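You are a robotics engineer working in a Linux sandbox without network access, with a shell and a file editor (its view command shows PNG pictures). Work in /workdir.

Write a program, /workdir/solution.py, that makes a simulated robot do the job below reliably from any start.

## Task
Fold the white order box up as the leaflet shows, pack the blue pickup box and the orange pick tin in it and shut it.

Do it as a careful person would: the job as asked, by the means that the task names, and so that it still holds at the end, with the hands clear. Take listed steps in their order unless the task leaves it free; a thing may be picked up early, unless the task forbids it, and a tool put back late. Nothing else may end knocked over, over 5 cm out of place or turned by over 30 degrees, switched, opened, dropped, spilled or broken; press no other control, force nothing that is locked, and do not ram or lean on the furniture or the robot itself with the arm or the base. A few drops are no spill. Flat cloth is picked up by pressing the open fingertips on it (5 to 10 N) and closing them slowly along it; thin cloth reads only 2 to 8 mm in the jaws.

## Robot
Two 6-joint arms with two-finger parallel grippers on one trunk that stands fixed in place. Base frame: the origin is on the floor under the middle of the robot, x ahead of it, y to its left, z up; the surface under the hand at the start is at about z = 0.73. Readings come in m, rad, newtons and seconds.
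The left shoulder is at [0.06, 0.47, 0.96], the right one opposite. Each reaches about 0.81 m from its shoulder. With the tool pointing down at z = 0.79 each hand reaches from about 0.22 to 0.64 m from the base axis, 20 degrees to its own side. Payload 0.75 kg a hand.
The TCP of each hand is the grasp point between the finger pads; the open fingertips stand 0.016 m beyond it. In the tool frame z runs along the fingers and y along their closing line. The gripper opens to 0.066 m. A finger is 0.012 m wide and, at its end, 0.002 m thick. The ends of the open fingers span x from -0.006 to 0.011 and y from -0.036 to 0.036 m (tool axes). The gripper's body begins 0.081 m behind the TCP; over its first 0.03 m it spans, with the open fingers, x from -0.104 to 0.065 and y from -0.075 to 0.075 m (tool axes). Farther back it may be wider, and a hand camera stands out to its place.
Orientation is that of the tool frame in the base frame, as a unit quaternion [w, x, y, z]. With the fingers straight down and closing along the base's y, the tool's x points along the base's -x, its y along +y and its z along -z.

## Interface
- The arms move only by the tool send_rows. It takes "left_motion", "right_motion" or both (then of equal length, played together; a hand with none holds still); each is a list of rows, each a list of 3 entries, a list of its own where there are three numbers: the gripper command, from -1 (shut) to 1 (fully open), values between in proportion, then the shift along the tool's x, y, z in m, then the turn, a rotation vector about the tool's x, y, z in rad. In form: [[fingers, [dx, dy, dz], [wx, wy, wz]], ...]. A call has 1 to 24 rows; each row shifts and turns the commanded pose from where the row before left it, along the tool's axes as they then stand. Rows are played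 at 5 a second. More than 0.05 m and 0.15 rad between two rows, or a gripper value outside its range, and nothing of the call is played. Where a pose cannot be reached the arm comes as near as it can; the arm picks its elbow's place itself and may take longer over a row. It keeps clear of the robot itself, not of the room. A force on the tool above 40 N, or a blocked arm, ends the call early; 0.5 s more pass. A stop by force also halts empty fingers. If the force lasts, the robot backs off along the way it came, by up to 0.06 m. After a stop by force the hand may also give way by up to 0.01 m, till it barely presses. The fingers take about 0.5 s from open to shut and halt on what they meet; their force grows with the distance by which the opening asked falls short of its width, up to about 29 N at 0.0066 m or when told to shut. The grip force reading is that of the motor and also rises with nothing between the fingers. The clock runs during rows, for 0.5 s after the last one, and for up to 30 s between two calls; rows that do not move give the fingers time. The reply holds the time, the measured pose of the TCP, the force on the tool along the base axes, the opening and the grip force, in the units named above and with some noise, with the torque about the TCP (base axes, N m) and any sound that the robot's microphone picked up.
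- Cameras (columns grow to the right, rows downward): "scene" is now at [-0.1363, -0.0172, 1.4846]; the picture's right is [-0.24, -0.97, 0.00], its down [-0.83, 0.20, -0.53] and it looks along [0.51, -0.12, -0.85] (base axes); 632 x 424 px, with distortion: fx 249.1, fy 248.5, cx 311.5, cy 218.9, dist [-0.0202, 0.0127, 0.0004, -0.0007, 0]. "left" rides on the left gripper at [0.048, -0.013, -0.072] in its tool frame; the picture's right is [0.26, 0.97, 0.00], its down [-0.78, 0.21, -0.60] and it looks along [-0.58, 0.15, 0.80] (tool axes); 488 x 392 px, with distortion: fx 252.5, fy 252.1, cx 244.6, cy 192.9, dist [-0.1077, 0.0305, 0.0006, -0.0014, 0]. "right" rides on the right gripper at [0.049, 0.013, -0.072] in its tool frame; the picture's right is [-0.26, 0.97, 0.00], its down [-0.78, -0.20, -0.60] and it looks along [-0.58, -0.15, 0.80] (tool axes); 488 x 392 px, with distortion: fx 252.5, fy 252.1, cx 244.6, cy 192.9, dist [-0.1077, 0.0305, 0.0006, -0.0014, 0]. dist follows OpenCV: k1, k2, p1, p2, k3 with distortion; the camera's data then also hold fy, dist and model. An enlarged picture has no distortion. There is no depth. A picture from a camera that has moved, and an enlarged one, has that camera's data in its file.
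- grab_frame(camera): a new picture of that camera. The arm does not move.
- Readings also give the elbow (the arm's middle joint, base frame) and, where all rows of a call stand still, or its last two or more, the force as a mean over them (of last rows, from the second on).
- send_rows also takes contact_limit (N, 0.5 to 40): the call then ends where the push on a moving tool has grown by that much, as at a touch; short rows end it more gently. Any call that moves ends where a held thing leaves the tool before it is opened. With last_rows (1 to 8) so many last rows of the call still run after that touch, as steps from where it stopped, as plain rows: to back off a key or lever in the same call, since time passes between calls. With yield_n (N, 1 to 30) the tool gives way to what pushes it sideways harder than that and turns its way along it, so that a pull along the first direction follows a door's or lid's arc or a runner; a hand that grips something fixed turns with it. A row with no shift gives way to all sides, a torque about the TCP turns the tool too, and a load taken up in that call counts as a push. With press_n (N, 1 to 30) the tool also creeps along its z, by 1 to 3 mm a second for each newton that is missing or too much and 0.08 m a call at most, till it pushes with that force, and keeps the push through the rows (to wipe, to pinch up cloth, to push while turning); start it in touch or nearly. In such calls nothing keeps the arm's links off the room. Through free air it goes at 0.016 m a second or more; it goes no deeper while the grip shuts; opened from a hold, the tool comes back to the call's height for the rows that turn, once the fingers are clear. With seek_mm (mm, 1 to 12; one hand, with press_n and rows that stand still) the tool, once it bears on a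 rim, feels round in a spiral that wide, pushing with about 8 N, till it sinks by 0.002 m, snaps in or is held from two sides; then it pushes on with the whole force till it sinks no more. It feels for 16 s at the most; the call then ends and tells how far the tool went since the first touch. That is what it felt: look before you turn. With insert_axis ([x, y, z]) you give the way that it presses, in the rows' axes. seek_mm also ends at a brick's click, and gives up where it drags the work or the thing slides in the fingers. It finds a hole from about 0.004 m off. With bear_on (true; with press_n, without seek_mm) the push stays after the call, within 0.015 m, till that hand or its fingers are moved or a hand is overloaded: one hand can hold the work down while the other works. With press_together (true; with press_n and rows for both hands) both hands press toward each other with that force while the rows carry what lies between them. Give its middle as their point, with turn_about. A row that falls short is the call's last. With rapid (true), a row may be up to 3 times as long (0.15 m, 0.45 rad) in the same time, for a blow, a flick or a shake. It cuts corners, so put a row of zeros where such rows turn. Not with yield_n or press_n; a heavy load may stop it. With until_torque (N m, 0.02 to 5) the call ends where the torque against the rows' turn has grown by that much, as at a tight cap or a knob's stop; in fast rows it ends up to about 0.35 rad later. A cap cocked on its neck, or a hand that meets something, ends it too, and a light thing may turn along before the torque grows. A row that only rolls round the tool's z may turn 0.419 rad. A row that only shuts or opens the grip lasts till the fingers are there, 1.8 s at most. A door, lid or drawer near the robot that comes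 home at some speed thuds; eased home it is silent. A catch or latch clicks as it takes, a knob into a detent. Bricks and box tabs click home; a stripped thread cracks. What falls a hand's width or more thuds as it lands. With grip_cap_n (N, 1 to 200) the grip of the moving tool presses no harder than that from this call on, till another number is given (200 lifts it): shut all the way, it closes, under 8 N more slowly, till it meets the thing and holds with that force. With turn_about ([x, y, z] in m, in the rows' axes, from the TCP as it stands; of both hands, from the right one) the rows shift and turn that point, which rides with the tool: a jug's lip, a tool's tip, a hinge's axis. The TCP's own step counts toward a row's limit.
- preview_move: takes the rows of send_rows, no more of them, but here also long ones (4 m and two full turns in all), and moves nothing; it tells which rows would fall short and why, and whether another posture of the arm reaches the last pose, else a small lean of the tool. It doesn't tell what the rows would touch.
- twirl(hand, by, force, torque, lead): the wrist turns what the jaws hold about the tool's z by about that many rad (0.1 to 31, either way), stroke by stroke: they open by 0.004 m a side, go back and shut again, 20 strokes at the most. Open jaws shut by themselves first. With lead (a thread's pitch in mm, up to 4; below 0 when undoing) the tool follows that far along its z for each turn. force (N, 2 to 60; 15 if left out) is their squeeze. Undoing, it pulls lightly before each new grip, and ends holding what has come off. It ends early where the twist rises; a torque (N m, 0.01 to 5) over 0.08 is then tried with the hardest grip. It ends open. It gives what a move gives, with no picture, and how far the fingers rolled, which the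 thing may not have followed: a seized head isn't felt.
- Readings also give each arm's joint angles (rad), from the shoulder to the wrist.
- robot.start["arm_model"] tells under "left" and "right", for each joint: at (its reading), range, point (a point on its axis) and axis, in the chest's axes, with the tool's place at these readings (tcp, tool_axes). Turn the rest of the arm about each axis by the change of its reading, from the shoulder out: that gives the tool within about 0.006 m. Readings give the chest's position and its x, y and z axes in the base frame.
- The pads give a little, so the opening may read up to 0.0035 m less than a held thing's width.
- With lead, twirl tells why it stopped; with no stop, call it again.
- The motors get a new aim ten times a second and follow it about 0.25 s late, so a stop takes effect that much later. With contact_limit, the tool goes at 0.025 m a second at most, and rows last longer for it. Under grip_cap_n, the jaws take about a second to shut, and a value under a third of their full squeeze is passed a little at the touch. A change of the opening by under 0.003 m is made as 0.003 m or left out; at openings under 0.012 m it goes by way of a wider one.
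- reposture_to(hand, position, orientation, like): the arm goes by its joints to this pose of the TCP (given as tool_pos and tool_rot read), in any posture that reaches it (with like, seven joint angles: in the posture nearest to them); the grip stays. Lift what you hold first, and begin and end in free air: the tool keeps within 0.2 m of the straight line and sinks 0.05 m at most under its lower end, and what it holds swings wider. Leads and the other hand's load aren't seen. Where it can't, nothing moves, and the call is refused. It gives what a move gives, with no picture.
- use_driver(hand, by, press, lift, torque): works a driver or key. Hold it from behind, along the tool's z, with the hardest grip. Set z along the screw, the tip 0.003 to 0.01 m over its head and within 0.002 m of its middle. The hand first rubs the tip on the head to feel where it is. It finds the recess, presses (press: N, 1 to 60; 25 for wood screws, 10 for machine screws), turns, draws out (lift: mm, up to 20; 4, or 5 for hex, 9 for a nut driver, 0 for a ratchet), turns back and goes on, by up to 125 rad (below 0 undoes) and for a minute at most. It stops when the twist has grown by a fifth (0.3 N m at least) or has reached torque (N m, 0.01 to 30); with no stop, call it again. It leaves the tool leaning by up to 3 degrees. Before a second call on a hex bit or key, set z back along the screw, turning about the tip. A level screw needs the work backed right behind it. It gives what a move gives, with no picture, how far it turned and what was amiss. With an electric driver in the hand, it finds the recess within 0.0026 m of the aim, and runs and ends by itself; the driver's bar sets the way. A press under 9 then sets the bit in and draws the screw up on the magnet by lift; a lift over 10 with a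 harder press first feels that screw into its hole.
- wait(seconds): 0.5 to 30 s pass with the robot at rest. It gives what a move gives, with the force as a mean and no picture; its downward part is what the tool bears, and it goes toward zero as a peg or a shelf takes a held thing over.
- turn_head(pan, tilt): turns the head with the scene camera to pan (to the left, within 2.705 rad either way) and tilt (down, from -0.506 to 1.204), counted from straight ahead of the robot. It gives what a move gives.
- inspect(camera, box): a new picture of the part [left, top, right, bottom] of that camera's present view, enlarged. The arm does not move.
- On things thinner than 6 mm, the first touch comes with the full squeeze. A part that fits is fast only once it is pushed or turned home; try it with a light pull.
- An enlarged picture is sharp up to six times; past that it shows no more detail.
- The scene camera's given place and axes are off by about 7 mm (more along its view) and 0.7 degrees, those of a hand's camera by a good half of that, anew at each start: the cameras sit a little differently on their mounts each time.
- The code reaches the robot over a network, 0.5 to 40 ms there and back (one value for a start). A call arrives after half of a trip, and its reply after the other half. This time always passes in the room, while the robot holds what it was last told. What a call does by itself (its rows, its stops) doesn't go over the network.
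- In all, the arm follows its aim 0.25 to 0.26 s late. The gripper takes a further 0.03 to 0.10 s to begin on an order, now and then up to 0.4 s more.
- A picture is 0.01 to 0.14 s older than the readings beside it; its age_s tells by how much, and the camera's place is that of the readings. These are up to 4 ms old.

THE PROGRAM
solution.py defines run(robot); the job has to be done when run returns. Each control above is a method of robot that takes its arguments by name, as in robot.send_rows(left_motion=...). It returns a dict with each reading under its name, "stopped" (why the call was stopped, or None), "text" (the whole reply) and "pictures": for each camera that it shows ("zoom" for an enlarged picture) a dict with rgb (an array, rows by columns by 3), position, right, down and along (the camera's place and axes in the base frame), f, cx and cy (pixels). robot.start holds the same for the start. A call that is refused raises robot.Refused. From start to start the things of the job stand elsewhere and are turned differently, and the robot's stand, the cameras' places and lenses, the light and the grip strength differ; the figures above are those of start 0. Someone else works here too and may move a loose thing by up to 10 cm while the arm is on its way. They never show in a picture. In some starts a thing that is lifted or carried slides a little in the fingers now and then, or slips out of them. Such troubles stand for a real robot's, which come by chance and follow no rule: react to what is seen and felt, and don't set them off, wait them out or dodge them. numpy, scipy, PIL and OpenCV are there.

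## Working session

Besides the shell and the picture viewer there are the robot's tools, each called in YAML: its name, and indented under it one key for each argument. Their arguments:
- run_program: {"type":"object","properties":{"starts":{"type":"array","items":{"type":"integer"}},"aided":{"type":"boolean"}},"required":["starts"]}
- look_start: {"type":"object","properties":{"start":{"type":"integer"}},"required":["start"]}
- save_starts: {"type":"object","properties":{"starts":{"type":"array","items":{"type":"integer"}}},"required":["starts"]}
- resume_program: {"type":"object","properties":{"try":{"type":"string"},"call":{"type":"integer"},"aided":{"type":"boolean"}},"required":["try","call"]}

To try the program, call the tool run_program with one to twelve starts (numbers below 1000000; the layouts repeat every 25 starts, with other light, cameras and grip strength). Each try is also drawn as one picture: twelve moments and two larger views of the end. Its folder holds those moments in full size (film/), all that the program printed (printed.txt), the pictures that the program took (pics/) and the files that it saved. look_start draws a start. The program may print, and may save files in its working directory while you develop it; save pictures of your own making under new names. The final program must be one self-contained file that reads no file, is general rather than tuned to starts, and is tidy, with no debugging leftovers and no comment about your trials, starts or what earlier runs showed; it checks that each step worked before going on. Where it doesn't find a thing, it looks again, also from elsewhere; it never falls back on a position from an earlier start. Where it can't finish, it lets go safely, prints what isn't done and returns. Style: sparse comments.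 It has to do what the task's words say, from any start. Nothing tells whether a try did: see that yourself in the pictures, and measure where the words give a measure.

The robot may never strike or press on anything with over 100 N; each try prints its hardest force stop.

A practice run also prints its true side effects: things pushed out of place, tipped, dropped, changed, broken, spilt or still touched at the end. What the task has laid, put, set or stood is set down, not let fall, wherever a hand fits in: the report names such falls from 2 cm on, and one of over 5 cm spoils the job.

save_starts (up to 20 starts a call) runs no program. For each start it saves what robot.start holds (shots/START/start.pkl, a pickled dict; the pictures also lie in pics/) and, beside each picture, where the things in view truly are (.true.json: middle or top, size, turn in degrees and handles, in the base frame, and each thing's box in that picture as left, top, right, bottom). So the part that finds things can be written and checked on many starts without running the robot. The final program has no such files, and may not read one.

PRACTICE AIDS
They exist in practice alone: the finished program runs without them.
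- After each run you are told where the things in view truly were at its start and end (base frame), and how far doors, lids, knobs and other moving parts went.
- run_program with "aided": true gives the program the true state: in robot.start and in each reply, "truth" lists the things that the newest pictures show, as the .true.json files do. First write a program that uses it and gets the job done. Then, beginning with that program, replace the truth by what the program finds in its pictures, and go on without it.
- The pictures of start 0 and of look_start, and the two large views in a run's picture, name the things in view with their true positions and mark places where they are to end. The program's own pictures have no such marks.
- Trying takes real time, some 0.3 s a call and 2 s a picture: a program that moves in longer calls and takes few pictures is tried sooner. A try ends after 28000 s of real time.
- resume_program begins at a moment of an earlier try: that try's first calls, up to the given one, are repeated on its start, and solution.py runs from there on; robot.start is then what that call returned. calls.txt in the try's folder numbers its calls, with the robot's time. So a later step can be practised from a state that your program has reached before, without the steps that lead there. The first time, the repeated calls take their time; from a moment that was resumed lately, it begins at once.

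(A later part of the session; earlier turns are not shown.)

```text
[588] 335 7 -91 BW41 L49 LLW100; taken BW44 L53 RLW0 w64/2; in [1, 0] [-2, -2] w10/2; pinched LLW172 w6/2; rolled BW42 L53 RLW132 w7/2; (left the tool) w6/9; in [-2, -2] [3, -3] w6/9; pinched RLW172 w6/7;
[709] 340 6 -89 BW42 L49 LLW107 RLW102; in [-3, -2] [3, -4] w2/8; pinched RLW172 w2/7; folded BW43 L49 LF24 w2/7; folded BW44 L48 LF114 w2/7; folded BW43 L48 LF52 w2/7;
[792] 381 39 -7 BW36 L50 LF51;
[794] blue (array([0.36]), np.float64(1.0)) 2 2 -3 -0 | 
[797] 381 39 -7 BW36 L50;
[804] blue (array([0.28]), np.float64(1.0)) 2 2 -3 -0 | 1 3 -0 0 | 
[824] blue (array([0.4]), np.float64(1.0)) 1 2 -2 0 | 
[827] 381 39 -7 BW35 L50;
[829] oran (array([0.49]), np.float64(1.0)) -1 1 -1 -1 | 
[832] 381 39 -7 BW36 L50;
[841] oran (array([], dtype=float64), np.float64(1.0)) -1 1 -1 -1 | -1 3 1 -0 | 
[865] oran (array([0.38]), np.float64(1.0)) -2 1 2 -0 | 
[868] 382 40 -7 BW36 L49; lowered BW90 L60 LLW103 RLW103 LF52 w65/0; tuck 19 BW86 L76 LLW103 RLW103 LF103 w66/66; tuck 17 BW86 L76 LLW103 RLW103 LF112 w66/66; tuck 10 BW87 L83 LLW103 RLW103 LF112 w66/66; tuck 10 BW87 L85 LLW103 RLW103 LF91 w65/66; tuck 7 BW87 L88 LLW103 RLW103 LF90 w65/66;
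[905] 380 30 -8 BW87 L96 LF71 !LF85-15;

start 18: the program ran to its end; ended at 893 s after 878 calls; force stops 0; side effects: none; picture: runs/086_start18/film.png
truly, at the start (base frame, m): white order box middle [0.374, 0.107, 0.731], turned -21.0 degrees; blue pickup box middle [0.51, -0.252, 0.749], turned -117.0 degrees; white order box inside top [0.375, 0.109, 0.733], turned -21.0 degrees; orange pick tin middle [0.435, -0.209, 0.747], turned -125.0 degrees; white order box left side middle [0.266, 0.149, 0.731], turned to 0.0 degrees (shut 90.0, open 0.0); white order box inner wall middle [0.31, -0.059, 0.731], turned to 0.0 degrees (shut 90.0, open 0.0); white order box back wall middle [0.418, 0.22, 0.731], turned to -0.0 degrees (shut 90.0, open 0.0); white order box left back ear middle [0.31, 0.262, 0.731], turned to 0.0 degrees (shut 90.0, open 0.0); white order box front wall middle [0.33, -0.007, 0.731], turned to -0.0 degrees (shut 90.0, open 0.0); white order box wall top middle [0.32, -0.033, 0.731], turned to -0.0 degrees (shut 90.0, open 0.0); white order box left front ear middle [0.221, 0.035, 0.731], turned to -0.0 degrees (shut 90.0, open 0.0); white order box right side middle [0.483, 0.065, 0.731], turned to 0.0 degrees (shut 90.0, open 0.0); white order box right front ear middle [0.438, -0.049, 0.731], turned to -0.0 degrees (shut 90.0, open 0.0); order board middle [0.474, -0.231, 0.734], turned -120.0 degrees; white order box right back ear middle [0.527, 0.178, 0.731], turned to 0.0 degrees (shut 90.0, open 0.0); white order box lid middle [0.461, 0.329, 0.731], turned to 0.0 degrees (shut 90.0, open 0.0)
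truly, at the end (base frame, m): white order box middle [0.365, 0.023, 0.731], turned -8.0 degrees; white order box wall top middle [0.352, -0.07, 0.782], turned to 79.9 degrees (shut 90.0, open 0.0); order board middle [0.474, -0.231, 0.734], turned -120.0 degrees; white order box front wall middle [0.352, -0.073, 0.757], turned to 89.5 degrees (shut 90.0, open 0.0); white order box inner wall middle [0.353, -0.066, 0.758], turned to 99.2 degrees (shut 90.0, open 0.0); white order box lid flap middle [0.354, -0.061, 0.754], turned to 85.4 degrees (shut 90.0, open 0.0); white order box lid middle [0.366, 0.03, 0.778], turned to 94.4 degrees (shut 90.0, open 0.0); white order box left side middle [0.274, 0.036, 0.757], turned to 89.6 degrees (shut 90.0, open 0.0); white order box left lid wing middle [0.284, 0.039, 0.759], turned to 102.7 degrees (shut 90.0, open 0.0); white order box right lid wing middle [0.448, 0.016, 0.759], turned to 102.6 degrees (shut 90.0, open 0.0); white order box right side middle [0.456, 0.011, 0.757], turned to 89.6 degrees (shut 90.0, open 0.0); white order box back wall middle [0.379, 0.12, 0.757], turned to 87.7 degrees (shut 90.0, open 0.0)
truly, parts that move: white order box left side turns from 90 (shut) to 0 (open) degrees: 0 at the start, 0 to 132.6 on the way, 89.6 at the end; white order box inner wall turns from 90 (shut) to 0 (open) degrees: 0 at the start, 0 to 110.5 on the way, 99.2 at the end; white order box back wall turns from 90 (shut) to 0 (open) degrees: -0 at the start, -2.7 to 90.5 on the way, 87.7 at the end; white order box left back ear turns from 90 (shut) to 0 (open) degrees: 0 at the start, 0 to 166.3 on the way, 89.8 at the end; white order box front wall turns from 90 (shut) to 0 (open) degrees: -0 at the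 start, -0 to 90.5 on the way, 89.5 at the end; white order box wall top turns from 90 (shut) to 0 (open) degrees: -0 at the start, -0.1 to 98.3 on the way, 79.9 at the end; white order box left front ear turns from 90 (shut) to 0 (open) degrees: -0 at the start, -1.4 to 169.5 on the way, 89.6 at the end; white order box right side turns from 90 (shut) to 0 (open) degrees: 0 at the start, 0 to 134.2 on the way, 89.6 at the end
 442 126 5  ERR 8 -0 0.0;
[25] 437 120 10  ERR 8 0 -0.1; cal 0.8 w66/66;
[83] calibrated427 117 10 ;
[88] 427 117 10 ; engaged 50 [48, 1] w0/52; pried RS33 w0/52;
[108] 430 117 10 RS8; engaged 48 [48, 2] w50/0; pried LS32 w50/0;
[132] 430 116 10 LS7; engaged 46 [49, 2] w38/0; swept RS134 w37/0;
[166] 425 117 12 RS69;
[177] 433 119 13 ; engaged 48 [48, 1] w0/37; swept LS133 w0/36;
[209] 441 121 17 LS66;
[222] 418 106 3 ;
[233] 405 108 -0 ;
[244] 401 108 -1 ; half RBE64 RS81 -2 w60/0; round RBE167 w16/0;
[265] 402 109 -1 RBE86;
[276] 397 109 -2 ; half LBE69 LS80 1 w60/0; round LBE166 w15/0;
[297] 398 111 -2 LBE89; half RFE64 RS76 -5 w0/60; round RFE170 w0/14;
[318] 399 110 -2 RFE92; half LFE63 LS85 0 w0/60; round LFE170 w0/14;
[339] 400 109 -2 LFE92; tipped LS92 FW40 w4/0;
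[361] 396 98 -8 LS91 FW15; over FW90 WT61 IW14 w3/57; down FW90 WT98 IW54 LFE90 RFE90 w3/33; vice FW90 WT70 IW110 w3/9;   heard: click, click
 press 2 WT81 [91.0, 1.0, 45.0] w0/9;
[416] 396 99 -8 ; gripped ? L-2 LF2 w2/8; A BW90 L23 LF1 w2/9; B ? L96 LF-15 -1 6 w2/9;
[470] 334 15 -89 BW41 L45; taken BW43 L55 LLW-1 w2/66; in [-2, 1] [2, 0] w2/30; pinched RLW1 w2/2; rolled BW41 L54 LLW132 w2/3; (left the tool) w7/2; in [0, 2] [1, 3] w9/2; pinched LLW172 w6/2;
[559] 338 8 -90 BW42 L47 LLW103; taken BW45 L53 RLW1 w64/2; in [3, -3] [-4, -4] w13/2; pinched LLW172 w7/2; rolled BW42 L54 RLW135 w7/2; (left the tool) w7/24; (left the tool) w7/16; (left the tool) w7/14; (left the tool) w7/11; (left the tool) w7/9; in [5, 6] [-2, 4] w7/9; pinched RLW172 w7/4;
[688] 337 13 -89 BW42 L48 LLW105 RLW102; in [0, -1] [3, -2] w2/9; pinched RLW172 w2/6; folded BW46 L45 LF24 w2/6; folded BW45 L46 LF116 w2/6; folded BW44 L47 LF53 w2/6;
[771] 362 32 -7 BW41 L49 LF53;
[773] blue (array([0.3]), np.float64(1.0)) 3 1 -3 -0 | 
[776] 362 32 -7 BW40 L49;
[783] blue (array([0.29]), np.float64(1.0)) 3 1 -3 -0 | 1 2 -2 0 | 
[803] blue (array([0.35]), np.float64(1.0)) -0 2 2 -0 | 
[806] 363 33 -7 BW40 L49;
[808] oran (array([0.38]), np.float64(1.0)) 1 1 -2 1 | 
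[811] 363 33 -7 BW40 L49;
[818] oran (array([0.38]), np.float64(1.0)) 1 1 -2 1 | 0 1 -1 0 | 
[838] oran (array([0.44]), np.float64(1.0)) 2 1 -2 -0 | 
[841] 363 33 -7 BW40 L49; lowered BW90 L61 LLW103 RLW103 LF53 w65/0; tuck 19 BW86 L75 LLW103 RLW103 LF107 w66/66; tuck 17 BW86 L76 LLW103 RLW103 LF116 w66/66; tuck 10 BW86 L82 LLW103 RLW103 LF116 w66/66; tuck 10 BW87 L84 LLW103 RLW103 LF91 w65/66; tuck 7 BW87 L88 LLW103 RLW103 LF90 w65/66;
[878] 364 22 -8 BW86 L96 LF84;

start 21: the simulator could not run this start; take another

start 0: the program ran to its end; ended at 991 s after 948 calls; force stops 0; side effects: none; picture: runs/086_start0/film.png
truly, at the start (base frame, m): white order box middle [0.43, 0.108, 0.731], turned 34.0 degrees; blue pickup box middle [0.451, -0.264, 0.749], turned -178.0 degrees; white order box inside top [0.429, 0.11, 0.733], turned 34.0 degrees; orange pick tin middle [0.452, -0.177, 0.747], turned 174.0 degrees; order board middle [0.452, -0.222, 0.734], turned 179.0 degrees; white order box back wall middle [0.362, 0.209, 0.731], turned to -0.0 degrees (shut 90.0, open 0.0); white order box left side middle [0.334, 0.043, 0.731], turned to 0.0 degrees (shut 90.0, open 0.0); white order box left back ear middle [0.266, 0.143, 0.731], turned to 0.0 degrees (shut 90.0, open 0.0); white order box right side middle [0.527, 0.174, 0.731], turned to 0.0 degrees (shut 90.0, open 0.0); white order box right back ear middle [0.459, 0.274, 0.731], turned to 0.0 degrees (shut 90.0, open 0.0); white order box front wall middle [0.499, 0.007, 0.731], turned to -0.0 degrees (shut 90.0, open 0.0); white order box lid middle [0.297, 0.305, 0.731], turned to -0.0 degrees (shut 90.0, open 0.0); white order box left front ear middle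 [0.403, -0.058, 0.731], turned to -0.0 degrees (shut 90.0, open 0.0); white order box wall top middle [0.515, -0.016, 0.731], turned to -0.0 degrees (shut 90.0, open 0.0); white order box left lid wing middle [0.206, 0.248, 0.731], turned to 0.0 degrees (shut 90.0, open 0.0); white order box right front ear middle [0.596, 0.072, 0.731], turned to -0.0 degrees (shut 90.0, open 0.0)
truly, at the end (base frame, m): white order box middle [0.385, 0.029, 0.731], turned -11.0 degrees; order board middle [0.452, -0.222, 0.734], turned 180.0 degrees; white order box wall top middle [0.368, -0.063, 0.782], turned to 82.1 degrees (shut 90.0, open 0.0); white order box front wall middle [0.367, -0.066, 0.757], turned to 89.5 degrees (shut 90.0, open 0.0); white order box left front ear middle [0.307, -0.051, 0.757], turned to 89.6 degrees (shut 90.0, open 0.0); white order box inner wall middle [0.369, -0.059, 0.758], turned to 97.0 degrees (shut 90.0, open 0.0); white order box lid flap middle [0.369, -0.055, 0.754], turned to 85.3 degrees (shut 90.0, open 0.0); white order box lid middle [0.387, 0.036, 0.778], turned to 94.4 degrees (shut 90.0, open 0.0); white order box left side middle [0.295, 0.046, 0.757], turned to 89.6 degrees (shut 90.0, open 0.0); white order box left lid wing middle [0.305, 0.049, 0.759], turned to 102.6 degrees (shut 90.0, open 0.0); white order box right lid wing middle [0.467, 0.018, 0.759], turned to 102.5 degrees (shut 90.0, open 0.0); white order box right side middle [0.475, 0.012, 0.757], turned to 89.6 degrees (shut 90.0, open 0.0); white order box back wall middle [0.403, 0.125, 0.757], turned to 87.7 degrees (shut 90.0, open 0.0)
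truly, parts that move: white order box back wall turns from 90 (shut) to 0 (open) degrees: -0 at the start, -3.3 to 90.5 on the way, 87.7 at the end; white order box left side turns from 90 (shut) to 0 (open) degrees: 0 at the start, 0 to 139.9 on the way, 89.6 at the end; white order box left back ear turns from 90 (shut) to 0 (open) degrees: 0 at the start, -10.3 to 166.8 on the way, 89.7 at the end; white order box right side turns from 90 (shut) to 0 (open) degrees: 0 at the start, 0 to 135.4 on the way, 89.6 at the end; white order box right back ear turns from 90 (shut) to 0 (open) degrees: 0 at the start, -1.9 to 168.7 on the way, 89.7 at the end; white order box front wall turns from 90 (shut) to 0 (open) degrees: -0 at the start, -0 to 90.5 on the way, 89.5 at the end; white order box lid turns from 90 (shut) to 0 (open) degrees: -0 at the start, -1.8 to 98.7 on the way, 94.4 at the end; white order box left front ear turns from 90 (shut) to 0 (open) degrees: -0 at the start, -10.3 to 164.1 on the way, 89.6 at the end
66/66;
[83] calibrated435 131 15 ;
[88] 435 131 15 ; engaged 50 [49, 1] w0/52; pried RS34 w0/52;
[108] 436 131 15 RS8; engaged 48 [48, 1] w50/0; pried LS30 w50/0;
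[132] 436 131 15 LS6; engaged 46 [47, 1] w36/0; swept RS135 w35/0;
[166] 432 130 17 RS70;
[177] 435 121 13 ; engaged 48 [48, 1] w0/37; swept LS127 w0/35;
[209] 445 124 18 LS63;
[220] 441 119 14 ; swept LS140 w0/38;
[248] 442 118 14 LS75;
[259] 420 108 3 ;
[270] 407 107 -0 ;
[281] 400 108 -1 ; half RBE63 RS80 -2 w60/0; round RBE169 w16/0;
[302] 400 109 -1 RBE88; half LBE70 LS84 -2 w60/0; round LBE167 w16/0;
[323] 401 110 -1 LBE88;
[334] 397 109 -2 ; half RFE53 RS80 0 w0/60; round RFE171 w0/15;
[355] 397 109 -2 RFE92; half LFE61 LS88 2 w0/60; round LFE164 w0/15;
[376] 397 109 -2 LFE88; tipped LS92 FW40 w3/0;
[398] 401 100 -7 LS91 FW16; over FW90 WT63 IW14 w3/57; down FW90 WT98 IW59 LFE90 RFE90 w4/33; vice FW90 WT70 IW110 w4/9;   heard: click, click
 press 2 WT81 [92.0, 1.0, 43.0] w0/9;
[453] 405 97 -7 ; gripped ? L-1 LF0 w2/9; A BW90 L23 LF0 w2/9; B ? L98 LF-17 4 6 w2/8;
[507] 352 6 -88 BW42 L48;
[528] 331 9 -89 BW43 L46; taken BW44 L55 LLW0 w2/66; in [-2, -4] [0, 4] w2/31; pinched RLW1 w2/2; rolled BW42 L55 LLW136 w2/2; (left the tool) w6/2; in [0, 0] [0, 0] w10/2; pinched LLW172 w5/2;
[617] 333 1 -90 BW45 L47 LLW105 !LLW100+6; taken BW44 L54 RLW0 w64/2; in [1, 1] [-1, -1] w8/2; pinched LLW170 w8/2; rolled BW42 L54 RLW133 w8/2; (left the tool) w6/15; (left the tool) w6/10; (left the tool) w6/10; in [1, 0] [-1, 0] w6/10; pinched RLW172 w6/6;
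[750] 336 3 -90 BW45 L48 LLW106 RLW103; in [-1, -1] [4, -3] w2/8; pinched RLW172 w2/8; folded BW40 L53 LF23 w2/8; folded BW43 L50 LF112 w2/8; folded BW42 L48 LF54 w2/8;
[831] 385 35 -10 BW32 L50 LF54;
[833] blue (array([0.44]), np.float64(1.0)) -2 2 -2 -0 | 
[836] 385 35 -10 BW32 L50;
[847] blue (array([0.28]), np.float64(1.0)) -2 2 -2 -0 | -4 1 0 -0 | 
[867] blue (array([0.46]), np.float64(0.94)) -2 2 2 -0 | 
[870] 387 37 -10 BW32 L50;
[872] oran (array([0.44]), np.float64(1.0)) -2 2 -2 -3 | 
[875] 387 37 -10 BW32 L50;
[882] oran (array([0.28]), np.float64(1.0)) -2 2 -2 -3 | -4 2 1 -2 | 
[908] oran (array([0.43]), np.float64(1.0)) -1 2 1 0 | 
[911] 387 37 -10 BW33 L49; lowered BW90 L61 LLW103 RLW103 LF55 w66/0; tuck 19 BW86 L76 LLW103 RLW103 LF102 w66/66; tuck 17 BW86 L77 LLW103 RLW103 LF109 w66/66; tuck 10 BW87 L84 LLW103 RLW102 LF110 w66/66; tuck 10 BW87 L85 LLW103 RLW102 LF91 w65/66; tuck 7 BW87 L89 LLW103 RLW102 LF90 w65/66;
[948] 386 32 -10 BW88 L95 LF84;

start 19: the program ran to its end; ended at 901 s after 903 calls; force stops 0; side effects: none; picture: runs/086_start19/film.png
truly, at the start (base frame, m): white order box middle [0.341, 0.061, 0.731], turned 12.0 degrees; blue pickup box middle [0.416, -0.263, 0.749], turned -26.0 degrees; white order box inside top [0.341, 0.063, 0.733], turned 12.0 degrees; orange pick tin middle [0.375, -0.339, 0.747], turned -34.0 degrees; white order box front wall middle [0.367, -0.058, 0.731], turned to -0.0 degrees (shut 90.0, open 0.0); order board middle [0.396, -0.3, 0.734], turned -29.0 degrees; white order box wall top middle [0.373, -0.086, 0.731], turned to -0.0 degrees (shut 90.0, open 0.0); white order box right side middle [0.455, 0.086, 0.731], turned to 0.0 degrees (shut 90.0, open 0.0);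 white order box left side middle [0.227, 0.036, 0.731], turned to 0.0 degrees (shut 90.0, open 0.0); white order box right front ear middle [0.481, -0.034, 0.731], turned to -0.0 degrees (shut 90.0, open 0.0); white order box inner wall middle [0.379, -0.113, 0.731], turned to 0.0 degrees (shut 90.0, open 0.0); white order box left front ear middle [0.253, -0.084, 0.731], turned to -0.0 degrees (shut 90.0, open 0.0); white order box back wall middle [0.315, 0.18, 0.731], turned to -0.0 degrees (shut 90.0, open 0.0); white order box right back ear middle [0.429, 0.204, 0.731], turned to 0.0 degrees (shut 90.0, open 0.0); orange cloth middle [0.719, -0.314, 0.749], its own corners [[0.625, -0.348, 0.731], [0.696, -0.393, 0.731], [0.746, -0.279, 0.753], [0.67, -0.287, 0.731]], 22% lying open; white order box lid middle [0.29, 0.294, 0.731], turned to 0.0 degrees (shut 90.0, open 0.0)
truly, at the end (base frame, m): white order box middle [0.374, 0.025, 0.731], turned -9.0 degrees; order board middle [0.396, -0.3, 0.734], turned -29.0 degrees; white order box wall top middle [0.359, -0.068, 0.782], turned to 81.7 degrees (shut 90.0, open 0.0); white order box front wall middle [0.359, -0.071, 0.757], turned to 89.5 degrees (shut 90.0, open 0.0); white order box left front ear middle [0.298, -0.057, 0.757], turned to 89.6 degrees (shut 90.0, open 0.0); white order box inner wall middle [0.36, -0.064, 0.758], turned to 97.4 degrees (shut 90.0, open 0.0); white order box lid flap middle [0.361, -0.059, 0.754], turned to 85.4 degrees (shut 90.0, open 0.0); white order box lid middle [0.376, 0.032, 0.778], turned to 94.4 degrees (shut 90.0, open 0.0); white order box left side middle [0.284, 0.039, 0.757], turned to 89.6 degrees (shut 90.0, open 0.0); white order box left lid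 wing middle [0.294, 0.042, 0.759], turned to 102.6 degrees (shut 90.0, open 0.0); white order box right lid wing middle [0.457, 0.016, 0.759], turned to 102.6 degrees (shut 90.0, open 0.0); white order box right side middle [0.465, 0.01, 0.757], turned to 89.6 degrees (shut 90.0, open 0.0); yellow band t-shirt middle [0.655, 0.564, 0.765], its own corners (two of the hem, then the upper outer ends) [[0.651, 0.483, 0.732], [0.632, 0.559, 0.731], [0.753, 0.58, 0.731], [0.582, 0.503, 0.733]], the middle of its top edge [0.708, 0.656, 0.732], 17% lying open; white order box back wall middle [0.39, 0.121, 0.757], turned to 87.7 degrees (shut 90.0, open 0.0)
truly, parts that move: white order box front wall turns from 90 (shut) to 0 (open) degrees: -0 at the start, -0 to 90.5 on the way, 89.5 at the end; white order box wall top turns from 90 (shut) to 0 (open) degrees: -0 at the start, -0.1 to 97.8 on the way, 81.7 at the end; white order box right side turns from 90 (shut) to 0 (open) degrees: 0 at the start, 0 to 135.3 on the way, 89.6 at the end; white order box left side turns from 90 (shut) to 0 (open) degrees: 0 at the start, 0 to 138.7 on the way, 89.6 at the end; white order box right front ear turns from 90 (shut) to 0 (open) degrees: -0 at the start, -1.4 to 170 on the way, 89.6 at the end; white order box inner wall turns from 90 (shut) to 0 (open) degrees: 0 at the start, 0 to 110.4 on the way, 97.4 at the end; white order box left front ear turns from 90 (shut) to 0 (open) degrees: -0 at the start, -7.2 to 165.8 on the way, 89.6 at the end; white order box back wall turns from 90 (shut) to 0 (open) degrees: -0 at the start, -2.8 to 90.5 on the way, 87.7 at the end
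.2;
[14] 431 116 13  ERR 7 -1 -0.3; cal 0.8 w66/66;
[72] calibrated425 119 13 ;
[77] 425 119 13 ;
[88] 436 121 13 ; engaged 50 [49, 1] w0/52; pried RS33 w0/51;
[108] 439 121 12 RS8; engaged 48 [48, 0] w50/0; pried LS30 w50/0;
[132] 439 121 12 LS6; engaged 46 [47, 0] w36/0; swept RS135 w35/0;
[166] 434 122 14 RS68; engaged 48 [48, 0] w0/37; swept LS117 w0/35;
[198] 447 125 20 LS55;
[209] 440 118 14 ; swept LS139 w0/38;
[237] 441 118 14 LS71;
[248] 409 106 1 ;
[259] 401 108 -1 ;
[270] 396 108 -2 ; half RBE67 RS79 -4 w60/0; round RBE168 w16/0;
[291] 397 109 -2 RBE87; half LBE72 LS84 -2 w60/0; round LBE169 w14/0;
[312] 397 110 -2 LBE89; half RFE56 RS79 1 w0/60; round RFE170 w0/16;
[333] 397 109 -2 RFE91; half LFE63 LS87 2 w0/60; round LFE166 w0/15;
[354] 397 109 -2 LFE91; tipped LS92 FW42 w3/0;
[376] 400 102 -6 LS91 FW16; over FW90 WT64 IW14 w3/57; down FW89 WT97 IW60 LFE90 RFE90 w4/33; vice FW90 WT70 IW110 w3/9;   heard: click, click
 press 2 WT80 [91.0, 1.0, 48.0] w0/9;
[431] 407 99 -7 ; gripped ? L-2 LF0 w2/8; A BW90 L22 LF-2 w2/10; B ? L87 LF-16 0 8 w2/8;
[487] 333 15 -88 BW40 L41; taken BW43 L55 LLW-0 w2/66; in [1, 1] [3, -1] w2/30; pinched RLW1 w2/2; rolled BW41 L53 LLW132 w3/3; (left the tool) w16/2; (left the tool) w10/2; in [2, -1] [-1, -1] w9/2; pinched LLW172 w6/2;
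[578] 334 12 -91 BW42 L41 LLW102; taken BW47 L50 RLW-0 w64/2; in [0, 0] [-2, -2] w12/2; pinched LLW172 w7/2; rolled BW43 L52 RLW133 w7/2; (left the tool) w7/15; (left the tool) w7/7; in [-1, 0] [1, 0] w7/8; pinched RLW169 w7/8;
[709] 335 15 -88 BW41 L43 LLW105 RLW103; (left the tool) w2/12; in [-3, -2] [4, -1] w2/8; pinched RLW172 w2/7; folded BW44 L47 LF24 w2/7; folded BW44 L47 LF114 w2/7; folded BW44 L47 LF52 w2/7;
[794] 377 36 -8 BW37 L45 LF52;
[796] blue (array([0.38]), np.float64(1.0)) 3 2 -2 1 | 
[799] 376 36 -8 BW37 L44;
[806] blue (array([0.41]), np.float64(1.0)) 3 2 -2 1 | 1 2 0 0 | 
[826] blue (array([0.16]), np.float64(1.0)) 1 2 0 -1 | 
[829] 377 38 -8 BW37 L44;
[831] oran (array([0.4]), np.float64(0.85)) 4 0 -6 8 | 
[834] 377 38 -8 BW37 L44;
[841] oran (array([0.31]), np.float64(1.0)) 4 0 -6 8 | 2 0 1 1 | 
[863] oran (array([0.35]), np.float64(1.0)) 0 1 2 -1 | 
[866] 378 38 -8 BW37 L44; lowered BW90 L58 LLW103 RLW103 LF53 w65/0; tuck 19 BW86 L75 LLW103 RLW103 LF108 w66/66; tuck 17 BW86 L76 LLW103 RLW103 LF117 w66/66; tuck 10 BW86 L82 LLW103 RLW103 LF117 w66/66; tuck 10 BW89 L82 LLW103 RLW103 LF94 w65/66; tuck 7 BW87 L88 LLW103 RLW103 LF90 w65/66;
[903] 377 29 -9 BW86 L96 LF85;

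start 23: the simulator could not run this start; take another

start 5: the program ran to its end; ended at 945 s after 959 calls; force stops 0; side effects: none; picture: runs/086_start5/film.png
truly, at the start (base frame, m): white order box middle [0.374, 0.094, 0.731], turned -9.0 degrees; blue pickup box middle [0.348, -0.271, 0.749], turned 121.0 degrees; white order box inside top [0.375, 0.095, 0.733], turned -9.0 degrees; orange pick tin middle [0.425, -0.23, 0.747], turned 113.0 degrees; order board middle [0.385, -0.251, 0.734], turned 118.0 degrees; white order box left side middle [0.259, 0.112, 0.731], turned to 0.0 degrees (shut 90.0, open 0.0); white order box front wall middle [0.355, -0.027, 0.731], turned to -0.0 degrees (shut 90.0, open 0.0); white order box wall top middle [0.35, -0.055, 0.731], turned to -0.0 degrees (shut 90.0, open 0.0); white order box left front ear middle [0.24, -0.009, 0.731], turned to -0.0 degrees (shut 90.0, open 0.0); white order box right side middle [0.49, 0.075, 0.731], turned to 0.0 degrees (shut 90.0, open 0.0); white order box back wall middle [0.394, 0.214, 0.731], turned to -0.0 degrees (shut 90.0, open 0.0); white order box inner wall middle [0.346, -0.082, 0.731], turned to 0.0 degrees (shut 90.0, open 0.0); white order box left back ear middle [0.279, 0.232, 0.731], turned to 0.0 degrees (shut 90.0, open 0.0); white order box right front ear middle [0.47, -0.046, 0.731], turned to -0.0 degrees (shut 90.0, open 0.0); white order box right back ear middle [0.509, 0.195, 0.731], turned to 0.0 degrees (shut 90.0, open 0.0); white order box lid middle [0.413, 0.329, 0.731], turned to 0.0 degrees (shut 90.0, open 0.0)
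truly, at the end (base frame, m): white order box middle [0.385, 0.029, 0.731], turned -9.0 degrees; order board middle [0.387, -0.248, 0.734], turned 118.0 degrees; white order box wall top middle [0.369, -0.064, 0.782], turned to 81.3 degrees (shut 90.0, open 0.0); white order box front wall middle [0.369, -0.067, 0.757], turned to 89.5 degrees (shut 90.0, open 0.0); white order box left front ear middle [0.308, -0.054, 0.757], turned to 89.6 degrees (shut 90.0, open 0.0); white order box inner wall middle [0.37, -0.06, 0.758], turned to 97.8 degrees (shut 90.0, open 0.0); white order box lid flap middle [0.371, -0.056, 0.754], turned to 85.4 degrees (shut 90.0, open 0.0); white order box lid middle [0.386, 0.035, 0.778], turned to 94.4 degrees (shut 90.0, open 0.0); white order box left side middle [0.294, 0.043, 0.757], turned to 89.6 degrees (shut 90.0, open 0.0); white order box left lid wing middle [0.304, 0.046, 0.759], turned to 102.7 degrees (shut 90.0, open 0.0); white order box right lid wing middle [0.467, 0.019, 0.759], turned to 102.7 degrees (shut 90.0, open 0.0); white order box right side middle [0.475, 0.014, 0.757], turned to 89.6 degrees (shut 90.0, open 0.0); white order box back wall middle [0.4, 0.125, 0.757], turned to 87.7 degrees (shut 90.0, open 0.0)
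truly, parts that move: white order box left side turns from 90 (shut) to 0 (open) degrees: 0 at the start, 0 to 139.7 on the way, 89.6 at the end; white order box front wall turns from 90 (shut) to 0 (open) degrees: -0 at the start, -0 to 90.6 on the way, 89.5 at the end; white order box wall top turns from 90 (shut) to 0 (open) degrees: -0 at the start, -0.1 to 98.2 on the way, 81.3 at the end; white order box left front ear turns from 90 (shut) to 0 (open) degrees: -0 at the start, -9.4 to 163.6 on the way, 89.6 at the end; white order box right side turns from 90 (shut) to 0 (open) degrees: 0 at the start, 0 to 135 on the way, 89.6 at the end; white order box back wall turns from 90 (shut) to 0 (open) degrees: -0 at the start, -2.8 to 90.5 on the way, 87.7 at the end; white order box inner wall turns from 90 (shut) to 0 (open) degrees: 0 at the start, 0 to 110.5 on the way, 97.8 at the end; white order box left back ear turns from 90 (shut) to 0 (open) degrees: 0 at the start, -9.3 to 167.7 on the way, 89.7 at the end
49, 2] w0/52; pried RS34 w0/52;
[106] 430 126 12 RS8; engaged 48 [48, 0] w51/0; pried LS33 w50/0;
[130] 429 127 12 LS7; engaged 46 [49, 1] w37/0; swept RS135 w36/0;
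[164] 425 127 14 RS68;
[175] 433 121 12 ; engaged 48 [48, 2] w0/38; swept LS131 w0/36;
[207] 442 124 16 LS65;
[218] 438 119 13 ; swept LS140 w0/36;
[246] 438 119 13 LS75;
[257] 414 107 2 ;
[268] 402 107 -1 ;
[279] 396 108 -2 ; half RBE62 RS81 -2 w60/0; round RBE166 w15/0;
[300] 395 108 -2 RBE86; half LBE68 LS84 -1 w60/0; round LBE168 w15/0;
[321] 396 110 -2 LBE88; half RFE58 RS72 1 w0/60; round RFE168 w0/16;
[342] 396 110 -2 RFE90; half LFE60 LS89 3 w0/60; round LFE164 w0/15;
[363] 396 109 -2 LFE87; tipped LS91 FW40 w3/0;
[385] 395 102 -7 LS91 FW14; over FW91 WT64 IW14 w3/57; down FW90 WT98 IW60 LFE90 RFE90 w3/34; vice FW90 WT70 IW110 w3/9;   heard: click, click
 press 2 WT80 [89.0, 1.0, 42.0] w0/9;
[440] 398 100 -7 ; gripped ? L-2 LF1 w2/8; A BW90 L22 LF-0 w2/9; B ? L99 LF-14 1 8 w2/8;
[496] 338 12 -88 BW42 L49; taken BW43 L55 LLW0 w2/66; in [-2, -1] [0, -1] w2/30; pinched RLW1 w2/2; rolled BW43 L55 LLW137 w2/2; (left the tool) w24/2; (left the tool) w17/2; in [-2, 4] [3, 3] w10/2; pinched LLW172 w4/2;
[587] 336 8 -88 BW45 L47 LLW106 !LLW98+8; taken BW44 L54 RLW-0 w64/2; in [0, 0] [-2, -1] w8/2; pinched LLW169 w8/2; rolled BW44 L53 RLW132 w9/2; in [15, 13] [-13, 15] w6/10; pinched RLW66 w6/0; (left the tool) w5/15; (left the tool) w5/9; in [1, 0] [1, 0] w6/9; pinched RLW172 w6/6;
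[763] 336 11 -87 BW44 L49 LLW105 RLW103; (left the tool) w2/13; in [-4, -5] [5, -4] w2/9; pinched RLW172 w2/7; folded BW41 L51 LF24 w2/7; folded BW42 L51 LF114 w2/8; folded BW41 L50 LF52 w2/8;
[848] 377 41 -8 BW36 L52 LF50;
[850] blue (array([0.35]), np.float64(1.0)) 1 1 -0 1 | 
[853] 377 41 -8 BW36 L52;
[860] blue (array([0.22]), np.float64(1.0)) 1 1 -0 1 | -1 1 0 0 | 
[880] blue (array([0.36]), np.float64(1.0)) 0 1 0 -0 | 
[883] 377 41 -8 BW36 L52;
[885] oran (array([0.36]), np.float64(1.0)) 0 1 -2 1 | 
[888] 377 41 -8 BW36 L52;
[897] oran (array([0.22]), np.float64(1.0)) 0 1 -2 1 | -1 2 0 1 | 
[919] oran (array([0.41]), np.float64(1.0)) -4 1 6 1 | 
[922] 377 41 -8 BW36 L52; lowered BW90 L61 LLW103 RLW103 LF51 w66/0; tuck 19 BW86 L75 LLW103 RLW103 LF107 w66/66; tuck 17 BW86 L76 LLW103 RLW103 LF116 w66/66; tuck 10 BW86 L83 LLW103 RLW103 LF116 w66/66; tuck 10 BW87 L84 LLW103 RLW103 LF91 w65/66; tuck 7 BW87 L88 LLW103 RLW103 LF90 w65/66;
[959] 378 38 -9 BW94 L88 LF71 ERR 1 7 -0.3 !BW88+7 !L94-6 !LF85-14;[0.7, 0.5, 0.7]

start 8: the program ran to its end; ended at 931 s after 911 calls; force stops 0; side effects: none; picture: runs/086_start8/film.png
truly, at the start (base frame, m): white order box middle [0.321, 0.137, 0.731], turned 13.0 degrees; blue pickup box middle [0.464, -0.274, 0.749], turned -131.0 degrees; white order box inside top [0.32, 0.138, 0.733], turned 13.0 degrees; orange pick tin middle [0.402, -0.214, 0.747], turned -139.0 degrees; order board middle [0.434, -0.245, 0.734], turned -134.0 degrees; white order box inner wall middle [0.361, -0.037, 0.731], turned to 0.0 degrees (shut 90.0, open 0.0); white order box front wall middle [0.348, 0.018, 0.731], turned to -0.0 degrees (shut 90.0, open 0.0); white order box left front ear middle [0.235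, -0.009, 0.731], turned to -0.0 degrees (shut 90.0, open 0.0); white order box left side middle [0.207, 0.11, 0.731], turned to 0.0 degrees (shut 90.0, open 0.0); white order box wall top middle [0.355, -0.01, 0.731], turned to -0.0 degrees (shut 90.0, open 0.0); white order box right front ear middle [0.462, 0.044, 0.731], turned to -0.0 degrees (shut 90.0, open 0.0); white order box right side middle [0.434, 0.163, 0.731], turned to 0.0 degrees (shut 90.0, open 0.0); white order box back wall middle [0.293, 0.255, 0.731], turned to -0.0 degrees (shut 90.0, open 0.0); white order box left back ear middle [0.18, 0.228, 0.731], turned to 0.0 degrees (shut 90.0, open 0.0); orange cloth middle [0.719, -0.264, 0.749], its own corners [[0.625, -0.298, 0.731], [0.696, -0.343, 0.731], [0.746, -0.229, 0.753], [0.67, -0.237, 0.731]], 22% lying open; white order box right back ear middle [0.406, 0.281, 0.731], turned to 0.0 degrees (shut 90.0, open 0.0)
truly, at the end (base frame, m): white order box middle [0.373, 0.03, 0.731], turned -10.0 degrees; order board middle [0.434, -0.245, 0.734], turned -134.0 degrees; white order box wall top middle [0.356, -0.062, 0.782], turned to 80.1 degrees (shut 90.0, open 0.0); white order box front wall middle [0.356, -0.066, 0.757], turned to 89.5 degrees (shut 90.0, open 0.0); white order box inner wall middle [0.357, -0.059, 0.758], turned to 99.0 degrees (shut 90.0, open 0.0); white order box left front ear middle [0.295, -0.052, 0.757], turned to 89.6 degrees (shut 90.0, open 0.0); white order box lid flap middle [0.358, -0.054, 0.754], turned to 85.4 degrees (shut 90.0, open 0.0); white order box lid middle [0.374, 0.037, 0.778], turned to 94.4 degrees (shut 90.0, open 0.0); white order box left side middle [0.282, 0.046, 0.757], turned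 to 89.6 degrees (shut 90.0, open 0.0); white order box left lid wing middle [0.292, 0.048, 0.759], turned to 102.7 degrees (shut 90.0, open 0.0); white order box right side middle [0.463, 0.014, 0.757], turned to 89.6 degrees (shut 90.0, open 0.0); white order box right lid wing middle [0.455, 0.02, 0.759], turned to 102.7 degrees (shut 90.0, open 0.0); white order box back wall middle [0.389, 0.126, 0.757], turned to 87.7 degrees (shut 90.0, open 0.0); yellow band t-shirt middle [0.655, 0.614, 0.765], its own corners (two of the hem, then the upper outer ends) [[0.65, 0.533, 0.732], [0.632, 0.609, 0.731], [0.753, 0.63, 0.731], [0.582, 0.553, 0.733]], the middle of its top edge [0.708, 0.706, 0.732], 17% lying open
truly, parts that move: white order box inner wall turns from 90 (shut) to 0 (open) degrees: 0 at the start, 0 to 110.5 on the way, 99 at the end; white order box front wall turns from 90 (shut) to 0 (open) degrees: -0 at the start, -0 to 90.5 on the way, 89.5 at the end; white order box left front ear turns from 90 (shut) to 0 (open) degrees: -0 at the start, -1.4 to 169 on the way, 89.6 at the end; white order box left side turns from 90 (shut) to 0 (open) degrees: 0 at the start, 0 to 134.1 on the way, 89.6 at the end; white order box wall top turns from 90 (shut) to 0 (open) degrees: -0 at the start, -0.1 to 98.3 on the way, 80.1 at the end; white order box right front ear turns from 90 (shut) to 0 (open) degrees: -0 at the start, -1.4 to 171 on the way, 89.6 at the end; white order box right side turns from 90 (shut) to 0 (open) degrees: 0 at the start, 0 to 134.9 on the way, 89.6 at the end; white order box back wall turns from 90 (shut) to 0 (open) degrees: -0 at the start, -2.8 to 90.5 on the way, 87.7 at the end
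5 w66/66;
[72] calibrated434 126 14  ERR 3 4 0.7;
[77] 433 126 14 ; engaged 50 [49, 0] w0/51; pried RS33 w0/51;
[97] 435 126 14 RS8; engaged 48 [48, 0] w50/0; pried LS32 w50/0;
[121] 436 128 14 LS7; engaged 46 [47, 0] w37/0; swept RS135 w36/0;
[155] 431 128 16 RS69;
[166] 435 120 13 ; engaged 48 [47, 1] w0/37; swept LS134 w0/36;
[198] 442 122 16 LS67;
[211] 410 109 2 ;
[222] 402 108 -1 ;
[233] 397 108 -2 ; half RBE64 RS80 -3 w60/0; round RBE168 w15/0;
[254] 399 110 -2 RBE87; half LBE67 LS82 1 w60/0; round LBE168 w14/0;
[275] 399 111 -2 LBE89; half RFE57 RS79 -3 w0/60; round RFE171 w0/15;
[296] 400 111 -2 RFE93; half LFE63 LS86 0 w0/60; round LFE169 w0/14;
[317] 400 110 -2 LFE92; tipped LS92 FW40 w3/0;
[339] 396 102 -6 LS90 FW15; over FW90 WT65 IW14 w3/57; down FW90 WT97 IW56 LFE90 RFE90 w3/33; vice FW90 WT70 IW110 w3/9;   heard: click, click
 press 2 WT81 [89.0, 5.0, 42.0] w0/9;
[394] 394 105 -6 ; gripped ? L-2 LF1 w2/8; A BW90 L22 LF-0 w2/9; B ? L98 LF-15 0 8 w2/8;
[450] 335 12 -88 BW42 L48; taken BW44 L54 LLW0 w2/66; in [-1, -1] [1, 0] w2/30; pinched RLW0 w2/2; rolled BW43 L53 LLW134 w2/2; (left the tool) w24/2; (left the tool) w16/2; in [-1, 3] [2, 3] w8/2; pinched LLW169 w8/2;
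[549] 338 11 -90 BW42 L50 LLW103;[0.7, 0.5, 0.7] taken BW43 L54 RLW0 w64/2; in [1, 0] [-2, -2] w7/2; pinched LLW172 w6/2; rolled BW43 L51 RLW132 w7/2; (left the tool) w6/23; (left the tool) w6/15; (left the tool) w6/6; in [0, 0] [0, 1] w6/10; pinched RLW172 w6/6;
[674] 345 12 -88 BW43 L49 LLW106 RLW105 !RLW101+4;[0.7, 0.5, 0.6]
[695] 329 9 -89 BW43 L48;[0.7, 0.5, 0.6] in [-2, -2] [2, -3] w2/7; pinched RLW172 w2/7; folded BW41 L52 LF23 w2/7; folded BW42 L52 LF112 w2/7; folded BW42 L50 LF53 w2/7;
[776] 376 43 -8 BW34 L50 LF51;
[778] blue (array([0.39]), np.float64(1.0)) 3 1 -3 0 | 
[781] 376 43 -8 BW34 L50;
[788] blue (array([0.21]), np.float64(1.0)) 3 1 -3 0 | -2 2 3 -0 | 
[828] blue (array([0.4]), np.float64(1.0)) -3 1 7 -1 | 
[833] 377 44 -8 BW34 L51;
[835] oran (array([0.5]), np.float64(1.0)) -2 2 2 -1 | 
[838] 377 44 -8 BW34 L51;
[845] oran (array([0.25]), np.float64(1.0)) -2 2 2 -1 | -2 2 2 -0 | 
[871] oran (array([0.62]), np.float64(1.0)) 1 2 -2 -2 | 
[874] 376 44 -9 BW34 L51; lowered BW90 L61 LLW103 RLW103 LF52 w65/0; tuck 19 BW86 L75 LLW103 RLW103 LF98 w66/66; tuck 17 BW86 L76 LLW103 RLW103 LF111 w66/66; tuck 10 BW87 L83 LLW103 RLW103 LF111 w66/66; tuck 10 BW87 L84 LLW103 RLW103 LF91 w65/66; tuck 7 BW87 L89 LLW103 RLW103 LF90 w65/66;
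[911] 377 35 -9 BW86 L96 LF72 !LF85-13;

start 12: the program ran to its end; ended at 928 s after 898 calls; force stops 0; side effects: none; picture: runs/086_start12/film.png
truly, at the start (base frame, m): white order box middle [0.404, 0.08, 0.731], turned 20.0 degrees; blue pickup box middle [0.461, -0.291, 0.749], turned 123.0 degrees; white order box inside top [0.404, 0.081, 0.733], turned 20.0 degrees; orange pick tin middle [0.536, -0.248, 0.747], turned 115.0 degrees; order board middle [0.497, -0.27, 0.734], turned 120.0 degrees; white order box back wall middle [0.362, 0.194, 0.731], turned to -0.0 degrees (shut 90.0, open 0.0); white order box right side middle [0.514, 0.12, 0.731], turned to 0.0 degrees (shut 90.0, open 0.0); white order box left side middle [0.295, 0.04, 0.731], turned to 0.0 degrees (shut 90.0, open 0.0); white order box right back ear middle [0.472, 0.234, 0.731], turned to 0.0 degrees (shut 90.0, open 0.0); white order box left back ear middle [0.253, 0.154, 0.731], turned to 0.0 degrees (shut 90.0, open 0.0); white order box front wall middle [0.446, -0.035, 0.731], turned to -0.0 degrees (shut 90.0, open 0.0); white order box wall top middle [0.456, -0.061, 0.731], turned to -0.0 degrees (shut 90.0, open 0.0); white order box inner wall middle [0.465, -0.088, 0.731], turned to 0.0 degrees (shut 90.0, open 0.0); white order box right front ear middle [0.556, 0.005, 0.731], turned to -0.0 degrees (shut 90.0, open 0.0); white order box lid middle [0.322, 0.304, 0.731], turned to -0.0 degrees (shut 90.0, open 0.0); white order box left front ear middle [0.337, -0.075, 0.731], turned to -0.0 degrees (shut 90.0, open 0.0)
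truly, at the end (base frame, m): white order box middle [0.382, 0.034, 0.731], turned -10.0 degrees; white order box wall top middle [0.367, -0.058, 0.782], turned to 80.7 degrees (shut 90.0, open 0.0); order board middle [0.497, -0.271, 0.734], turned 120.0 degrees; white order box front wall middle [0.366, -0.061, 0.757], turned to 89.5 degrees (shut 90.0, open 0.0); white order box left front ear middle [0.305, -0.047, 0.757], turned to 89.6 degrees (shut 90.0, open 0.0); white order box inner wall middle [0.367, -0.054, 0.758], turned to 98.4 degrees (shut 90.0, open 0.0); white order box lid flap middle [0.368, -0.049, 0.754], turned to 85.4 degrees (shut 90.0, open 0.0); white order box lid middle [0.384, 0.041, 0.778], turned to 94.4 degrees (shut 90.0, open 0.0); white order box left side middle [0.292, 0.05, 0.757], turned to 89.6 degrees (shut 90.0, open 0.0); white order box left lid wing middle [0.302, 0.053, 0.759], turned to 102.6 degrees (shut 90.0, open 0.0); white order box right side middle [0.473, 0.019, 0.757], turned to 89.6 degrees (shut 90.0, open 0.0); white order box back wall middle [0.399, 0.131, 0.757], turned to 87.7 degrees (shut 90.0, open 0.0)
truly, parts that move: white order box back wall turns from 90 (shut) to 0 (open) degrees: -0 at the start, -3.4 to 90.5 on the way, 87.7 at the end; white order box right side turns from 90 (shut) to 0 (open) degrees: 0 at the start, 0 to 134.7 on the way, 89.6 at the end; white order box left side turns from 90 (shut) to 0 (open) degrees: 0 at the start, 0 to 139.5 on the way, 89.6 at the end; white order box right back ear turns from 90 (shut) to 0 (open) degrees: 0 at the start, -1.1 to 169 on the way, 89.8 at the end; white order box left back ear turns from 90 (shut) to 0 (open) degrees: 0 at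 the start, -9.6 to 168.7 on the way, 89.8 at the end; white order box front wall turns from 90 (shut) to 0 (open) degrees: -0 at the start, -0 to 90.5 on the way, 89.5 at the end; white order box wall top turns from 90 (shut) to 0 (open) degrees: -0 at the start, -0.1 to 98.4 on the way, 80.7 at the end; white order box inner wall turns from 90 (shut) to 0 (open) degrees: 0 at the start, 0 to 110.4 on the way, 98.4 at the end
8 112 13  ERR 8 -10 -0.5; cal 0.8 w66/66;
[72] calibrated428 123 14 ;
[77] 428 123 14 ; engaged 50 [49, 1] w0/51; pried RS33 w0/50;
[97] 430 123 13 RS7; engaged 48 [49, 0] w52/0; pried LS32 w52/0;
[121] 430 124 13 LS7; engaged 47 [47, 0] w38/0; swept RS135 w35/0;
[155] 426 123 16 RS71;
[166] 433 118 13 ; engaged 48 [48, 1] w0/37; swept LS129 w0/36;
[198] 442 120 16 LS64;
[209] 440 118 13 ; swept LS139 w0/36;
[237] 440 118 13 LS75;
[248] 413 109 2 ;
[259] 401 108 -1 ;
[270] 398 109 -2 ; half RBE67 RS81 -4 w60/0; round RBE169 w15/0;
[291] 398 110 -2 RBE89; half LBE70 LS84 -1 w60/0; round LBE169 w14/0;
[312] 399 110 -2 LBE89; half RFE59 RS76 0 w0/59; round RFE164 w0/15;
[333] 401 110 -1 RFE92; half LFE61 LS88 3 w0/60; round LFE164 w0/15;
[354] 401 109 -1 LFE89;
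[365] 397 110 -2 ; tipped LS92 FW41 w3/0;
[387] 398 102 -7 LS91 FW15; over FW90 WT64 IW14 w3/57; down FW90 WT98 IW56 LFE90 RFE90 w4/33; vice FW90 WT70 IW110 w4/9;   heard: click, click
 press 2 WT80 [94.0, -2.0, 45.0] w0/9;
[442] 404 103 -7 ; gripped ? L-2 LF1 w2/8; A BW90 L23 LF-1 w2/9; B ? L93 LF-15 2 8 w2/8;
[498] 335 16 -88 BW43 L44;[0.7, 0.5, 0.7] taken BW45 L53 LLW0 w2/66; in [0, -1] [0, 0] w2/30; pinched RLW1 w2/2; rolled BW43 L53 LLW134 w2/2; in [3, -1] [-4, -3] w8/2; pinched LLW172 w8/2;
[583] 337 14 -90 BW44 L44 LLW97;[0.7, 0.4, 0.7] taken BW45 L53 RLW1 w64/2; in [2, -3] [-4, -2] w7/2; pinched LLW172 w7/2; rolled BW42 L55 RLW135 w7/2; (left the tool) w7/17; (left the tool) w7/10; in [0, 4] [-2, 2] w7/10; pinched RLW172 w7/5;
[704] 340 21 -88 BW44 L45 LLW105 RLW102;[0.6, 0.4, 0.6] in [0, 1] [1, -1] w2/8; pinched RLW172 w2/8; folded BW43 L52 LF21 w2/8; folded BW43 L52 LF112 w2/8; folded BW42 L51 LF51 w2/8;
[785] 381 43 -9 BW34 L48 LF51;
[787] blue (array([0.44]), np.float64(1.0)) 3 2 -3 -1 | 
[790] 381 43 -9 BW34 L48;
[797] blue (array([0.25]), np.float64(1.0)) 3 2 -3 -1 | 1 2 1 -0 | 
[817] blue (array([0.52]), np.float64(0.92)) 0 2 -2 -0 | 
[820] 381 43 -9 BW34 L48;
[822] oran (array([0.48]), np.float64(1.0)) 1 2 -0 2 | 
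[825] 381 43 -9 BW34 L48;
[834] oran (array([0.26]), np.float64(1.0)) 1 2 -0 2 | 1 1 -1 -0 | 
[858] oran (array([0.39]), np.float64(1.0)) 2 2 -2 -0 | 
[861] 381 43 -9 BW34 L48; lowered BW90 L61 LLW103 RLW103 LF52 w66/0; tuck 19 BW86 L76 LLW103 RLW103 LF97 w66/66; tuck 17 BW86 L77 LLW103 RLW103 LF108 w66/66; tuck 10 BW87 L84 LLW103 RLW103 LF108 w66/66; tuck 10 BW87 L85 LLW103 RLW103 LF91 w65/66; tuck 7 BW87 L89 LLW103 RLW103 LF90 w65/66;
[898] 381 37 -10 BW86 L96 LF72 !LF85-13;
```

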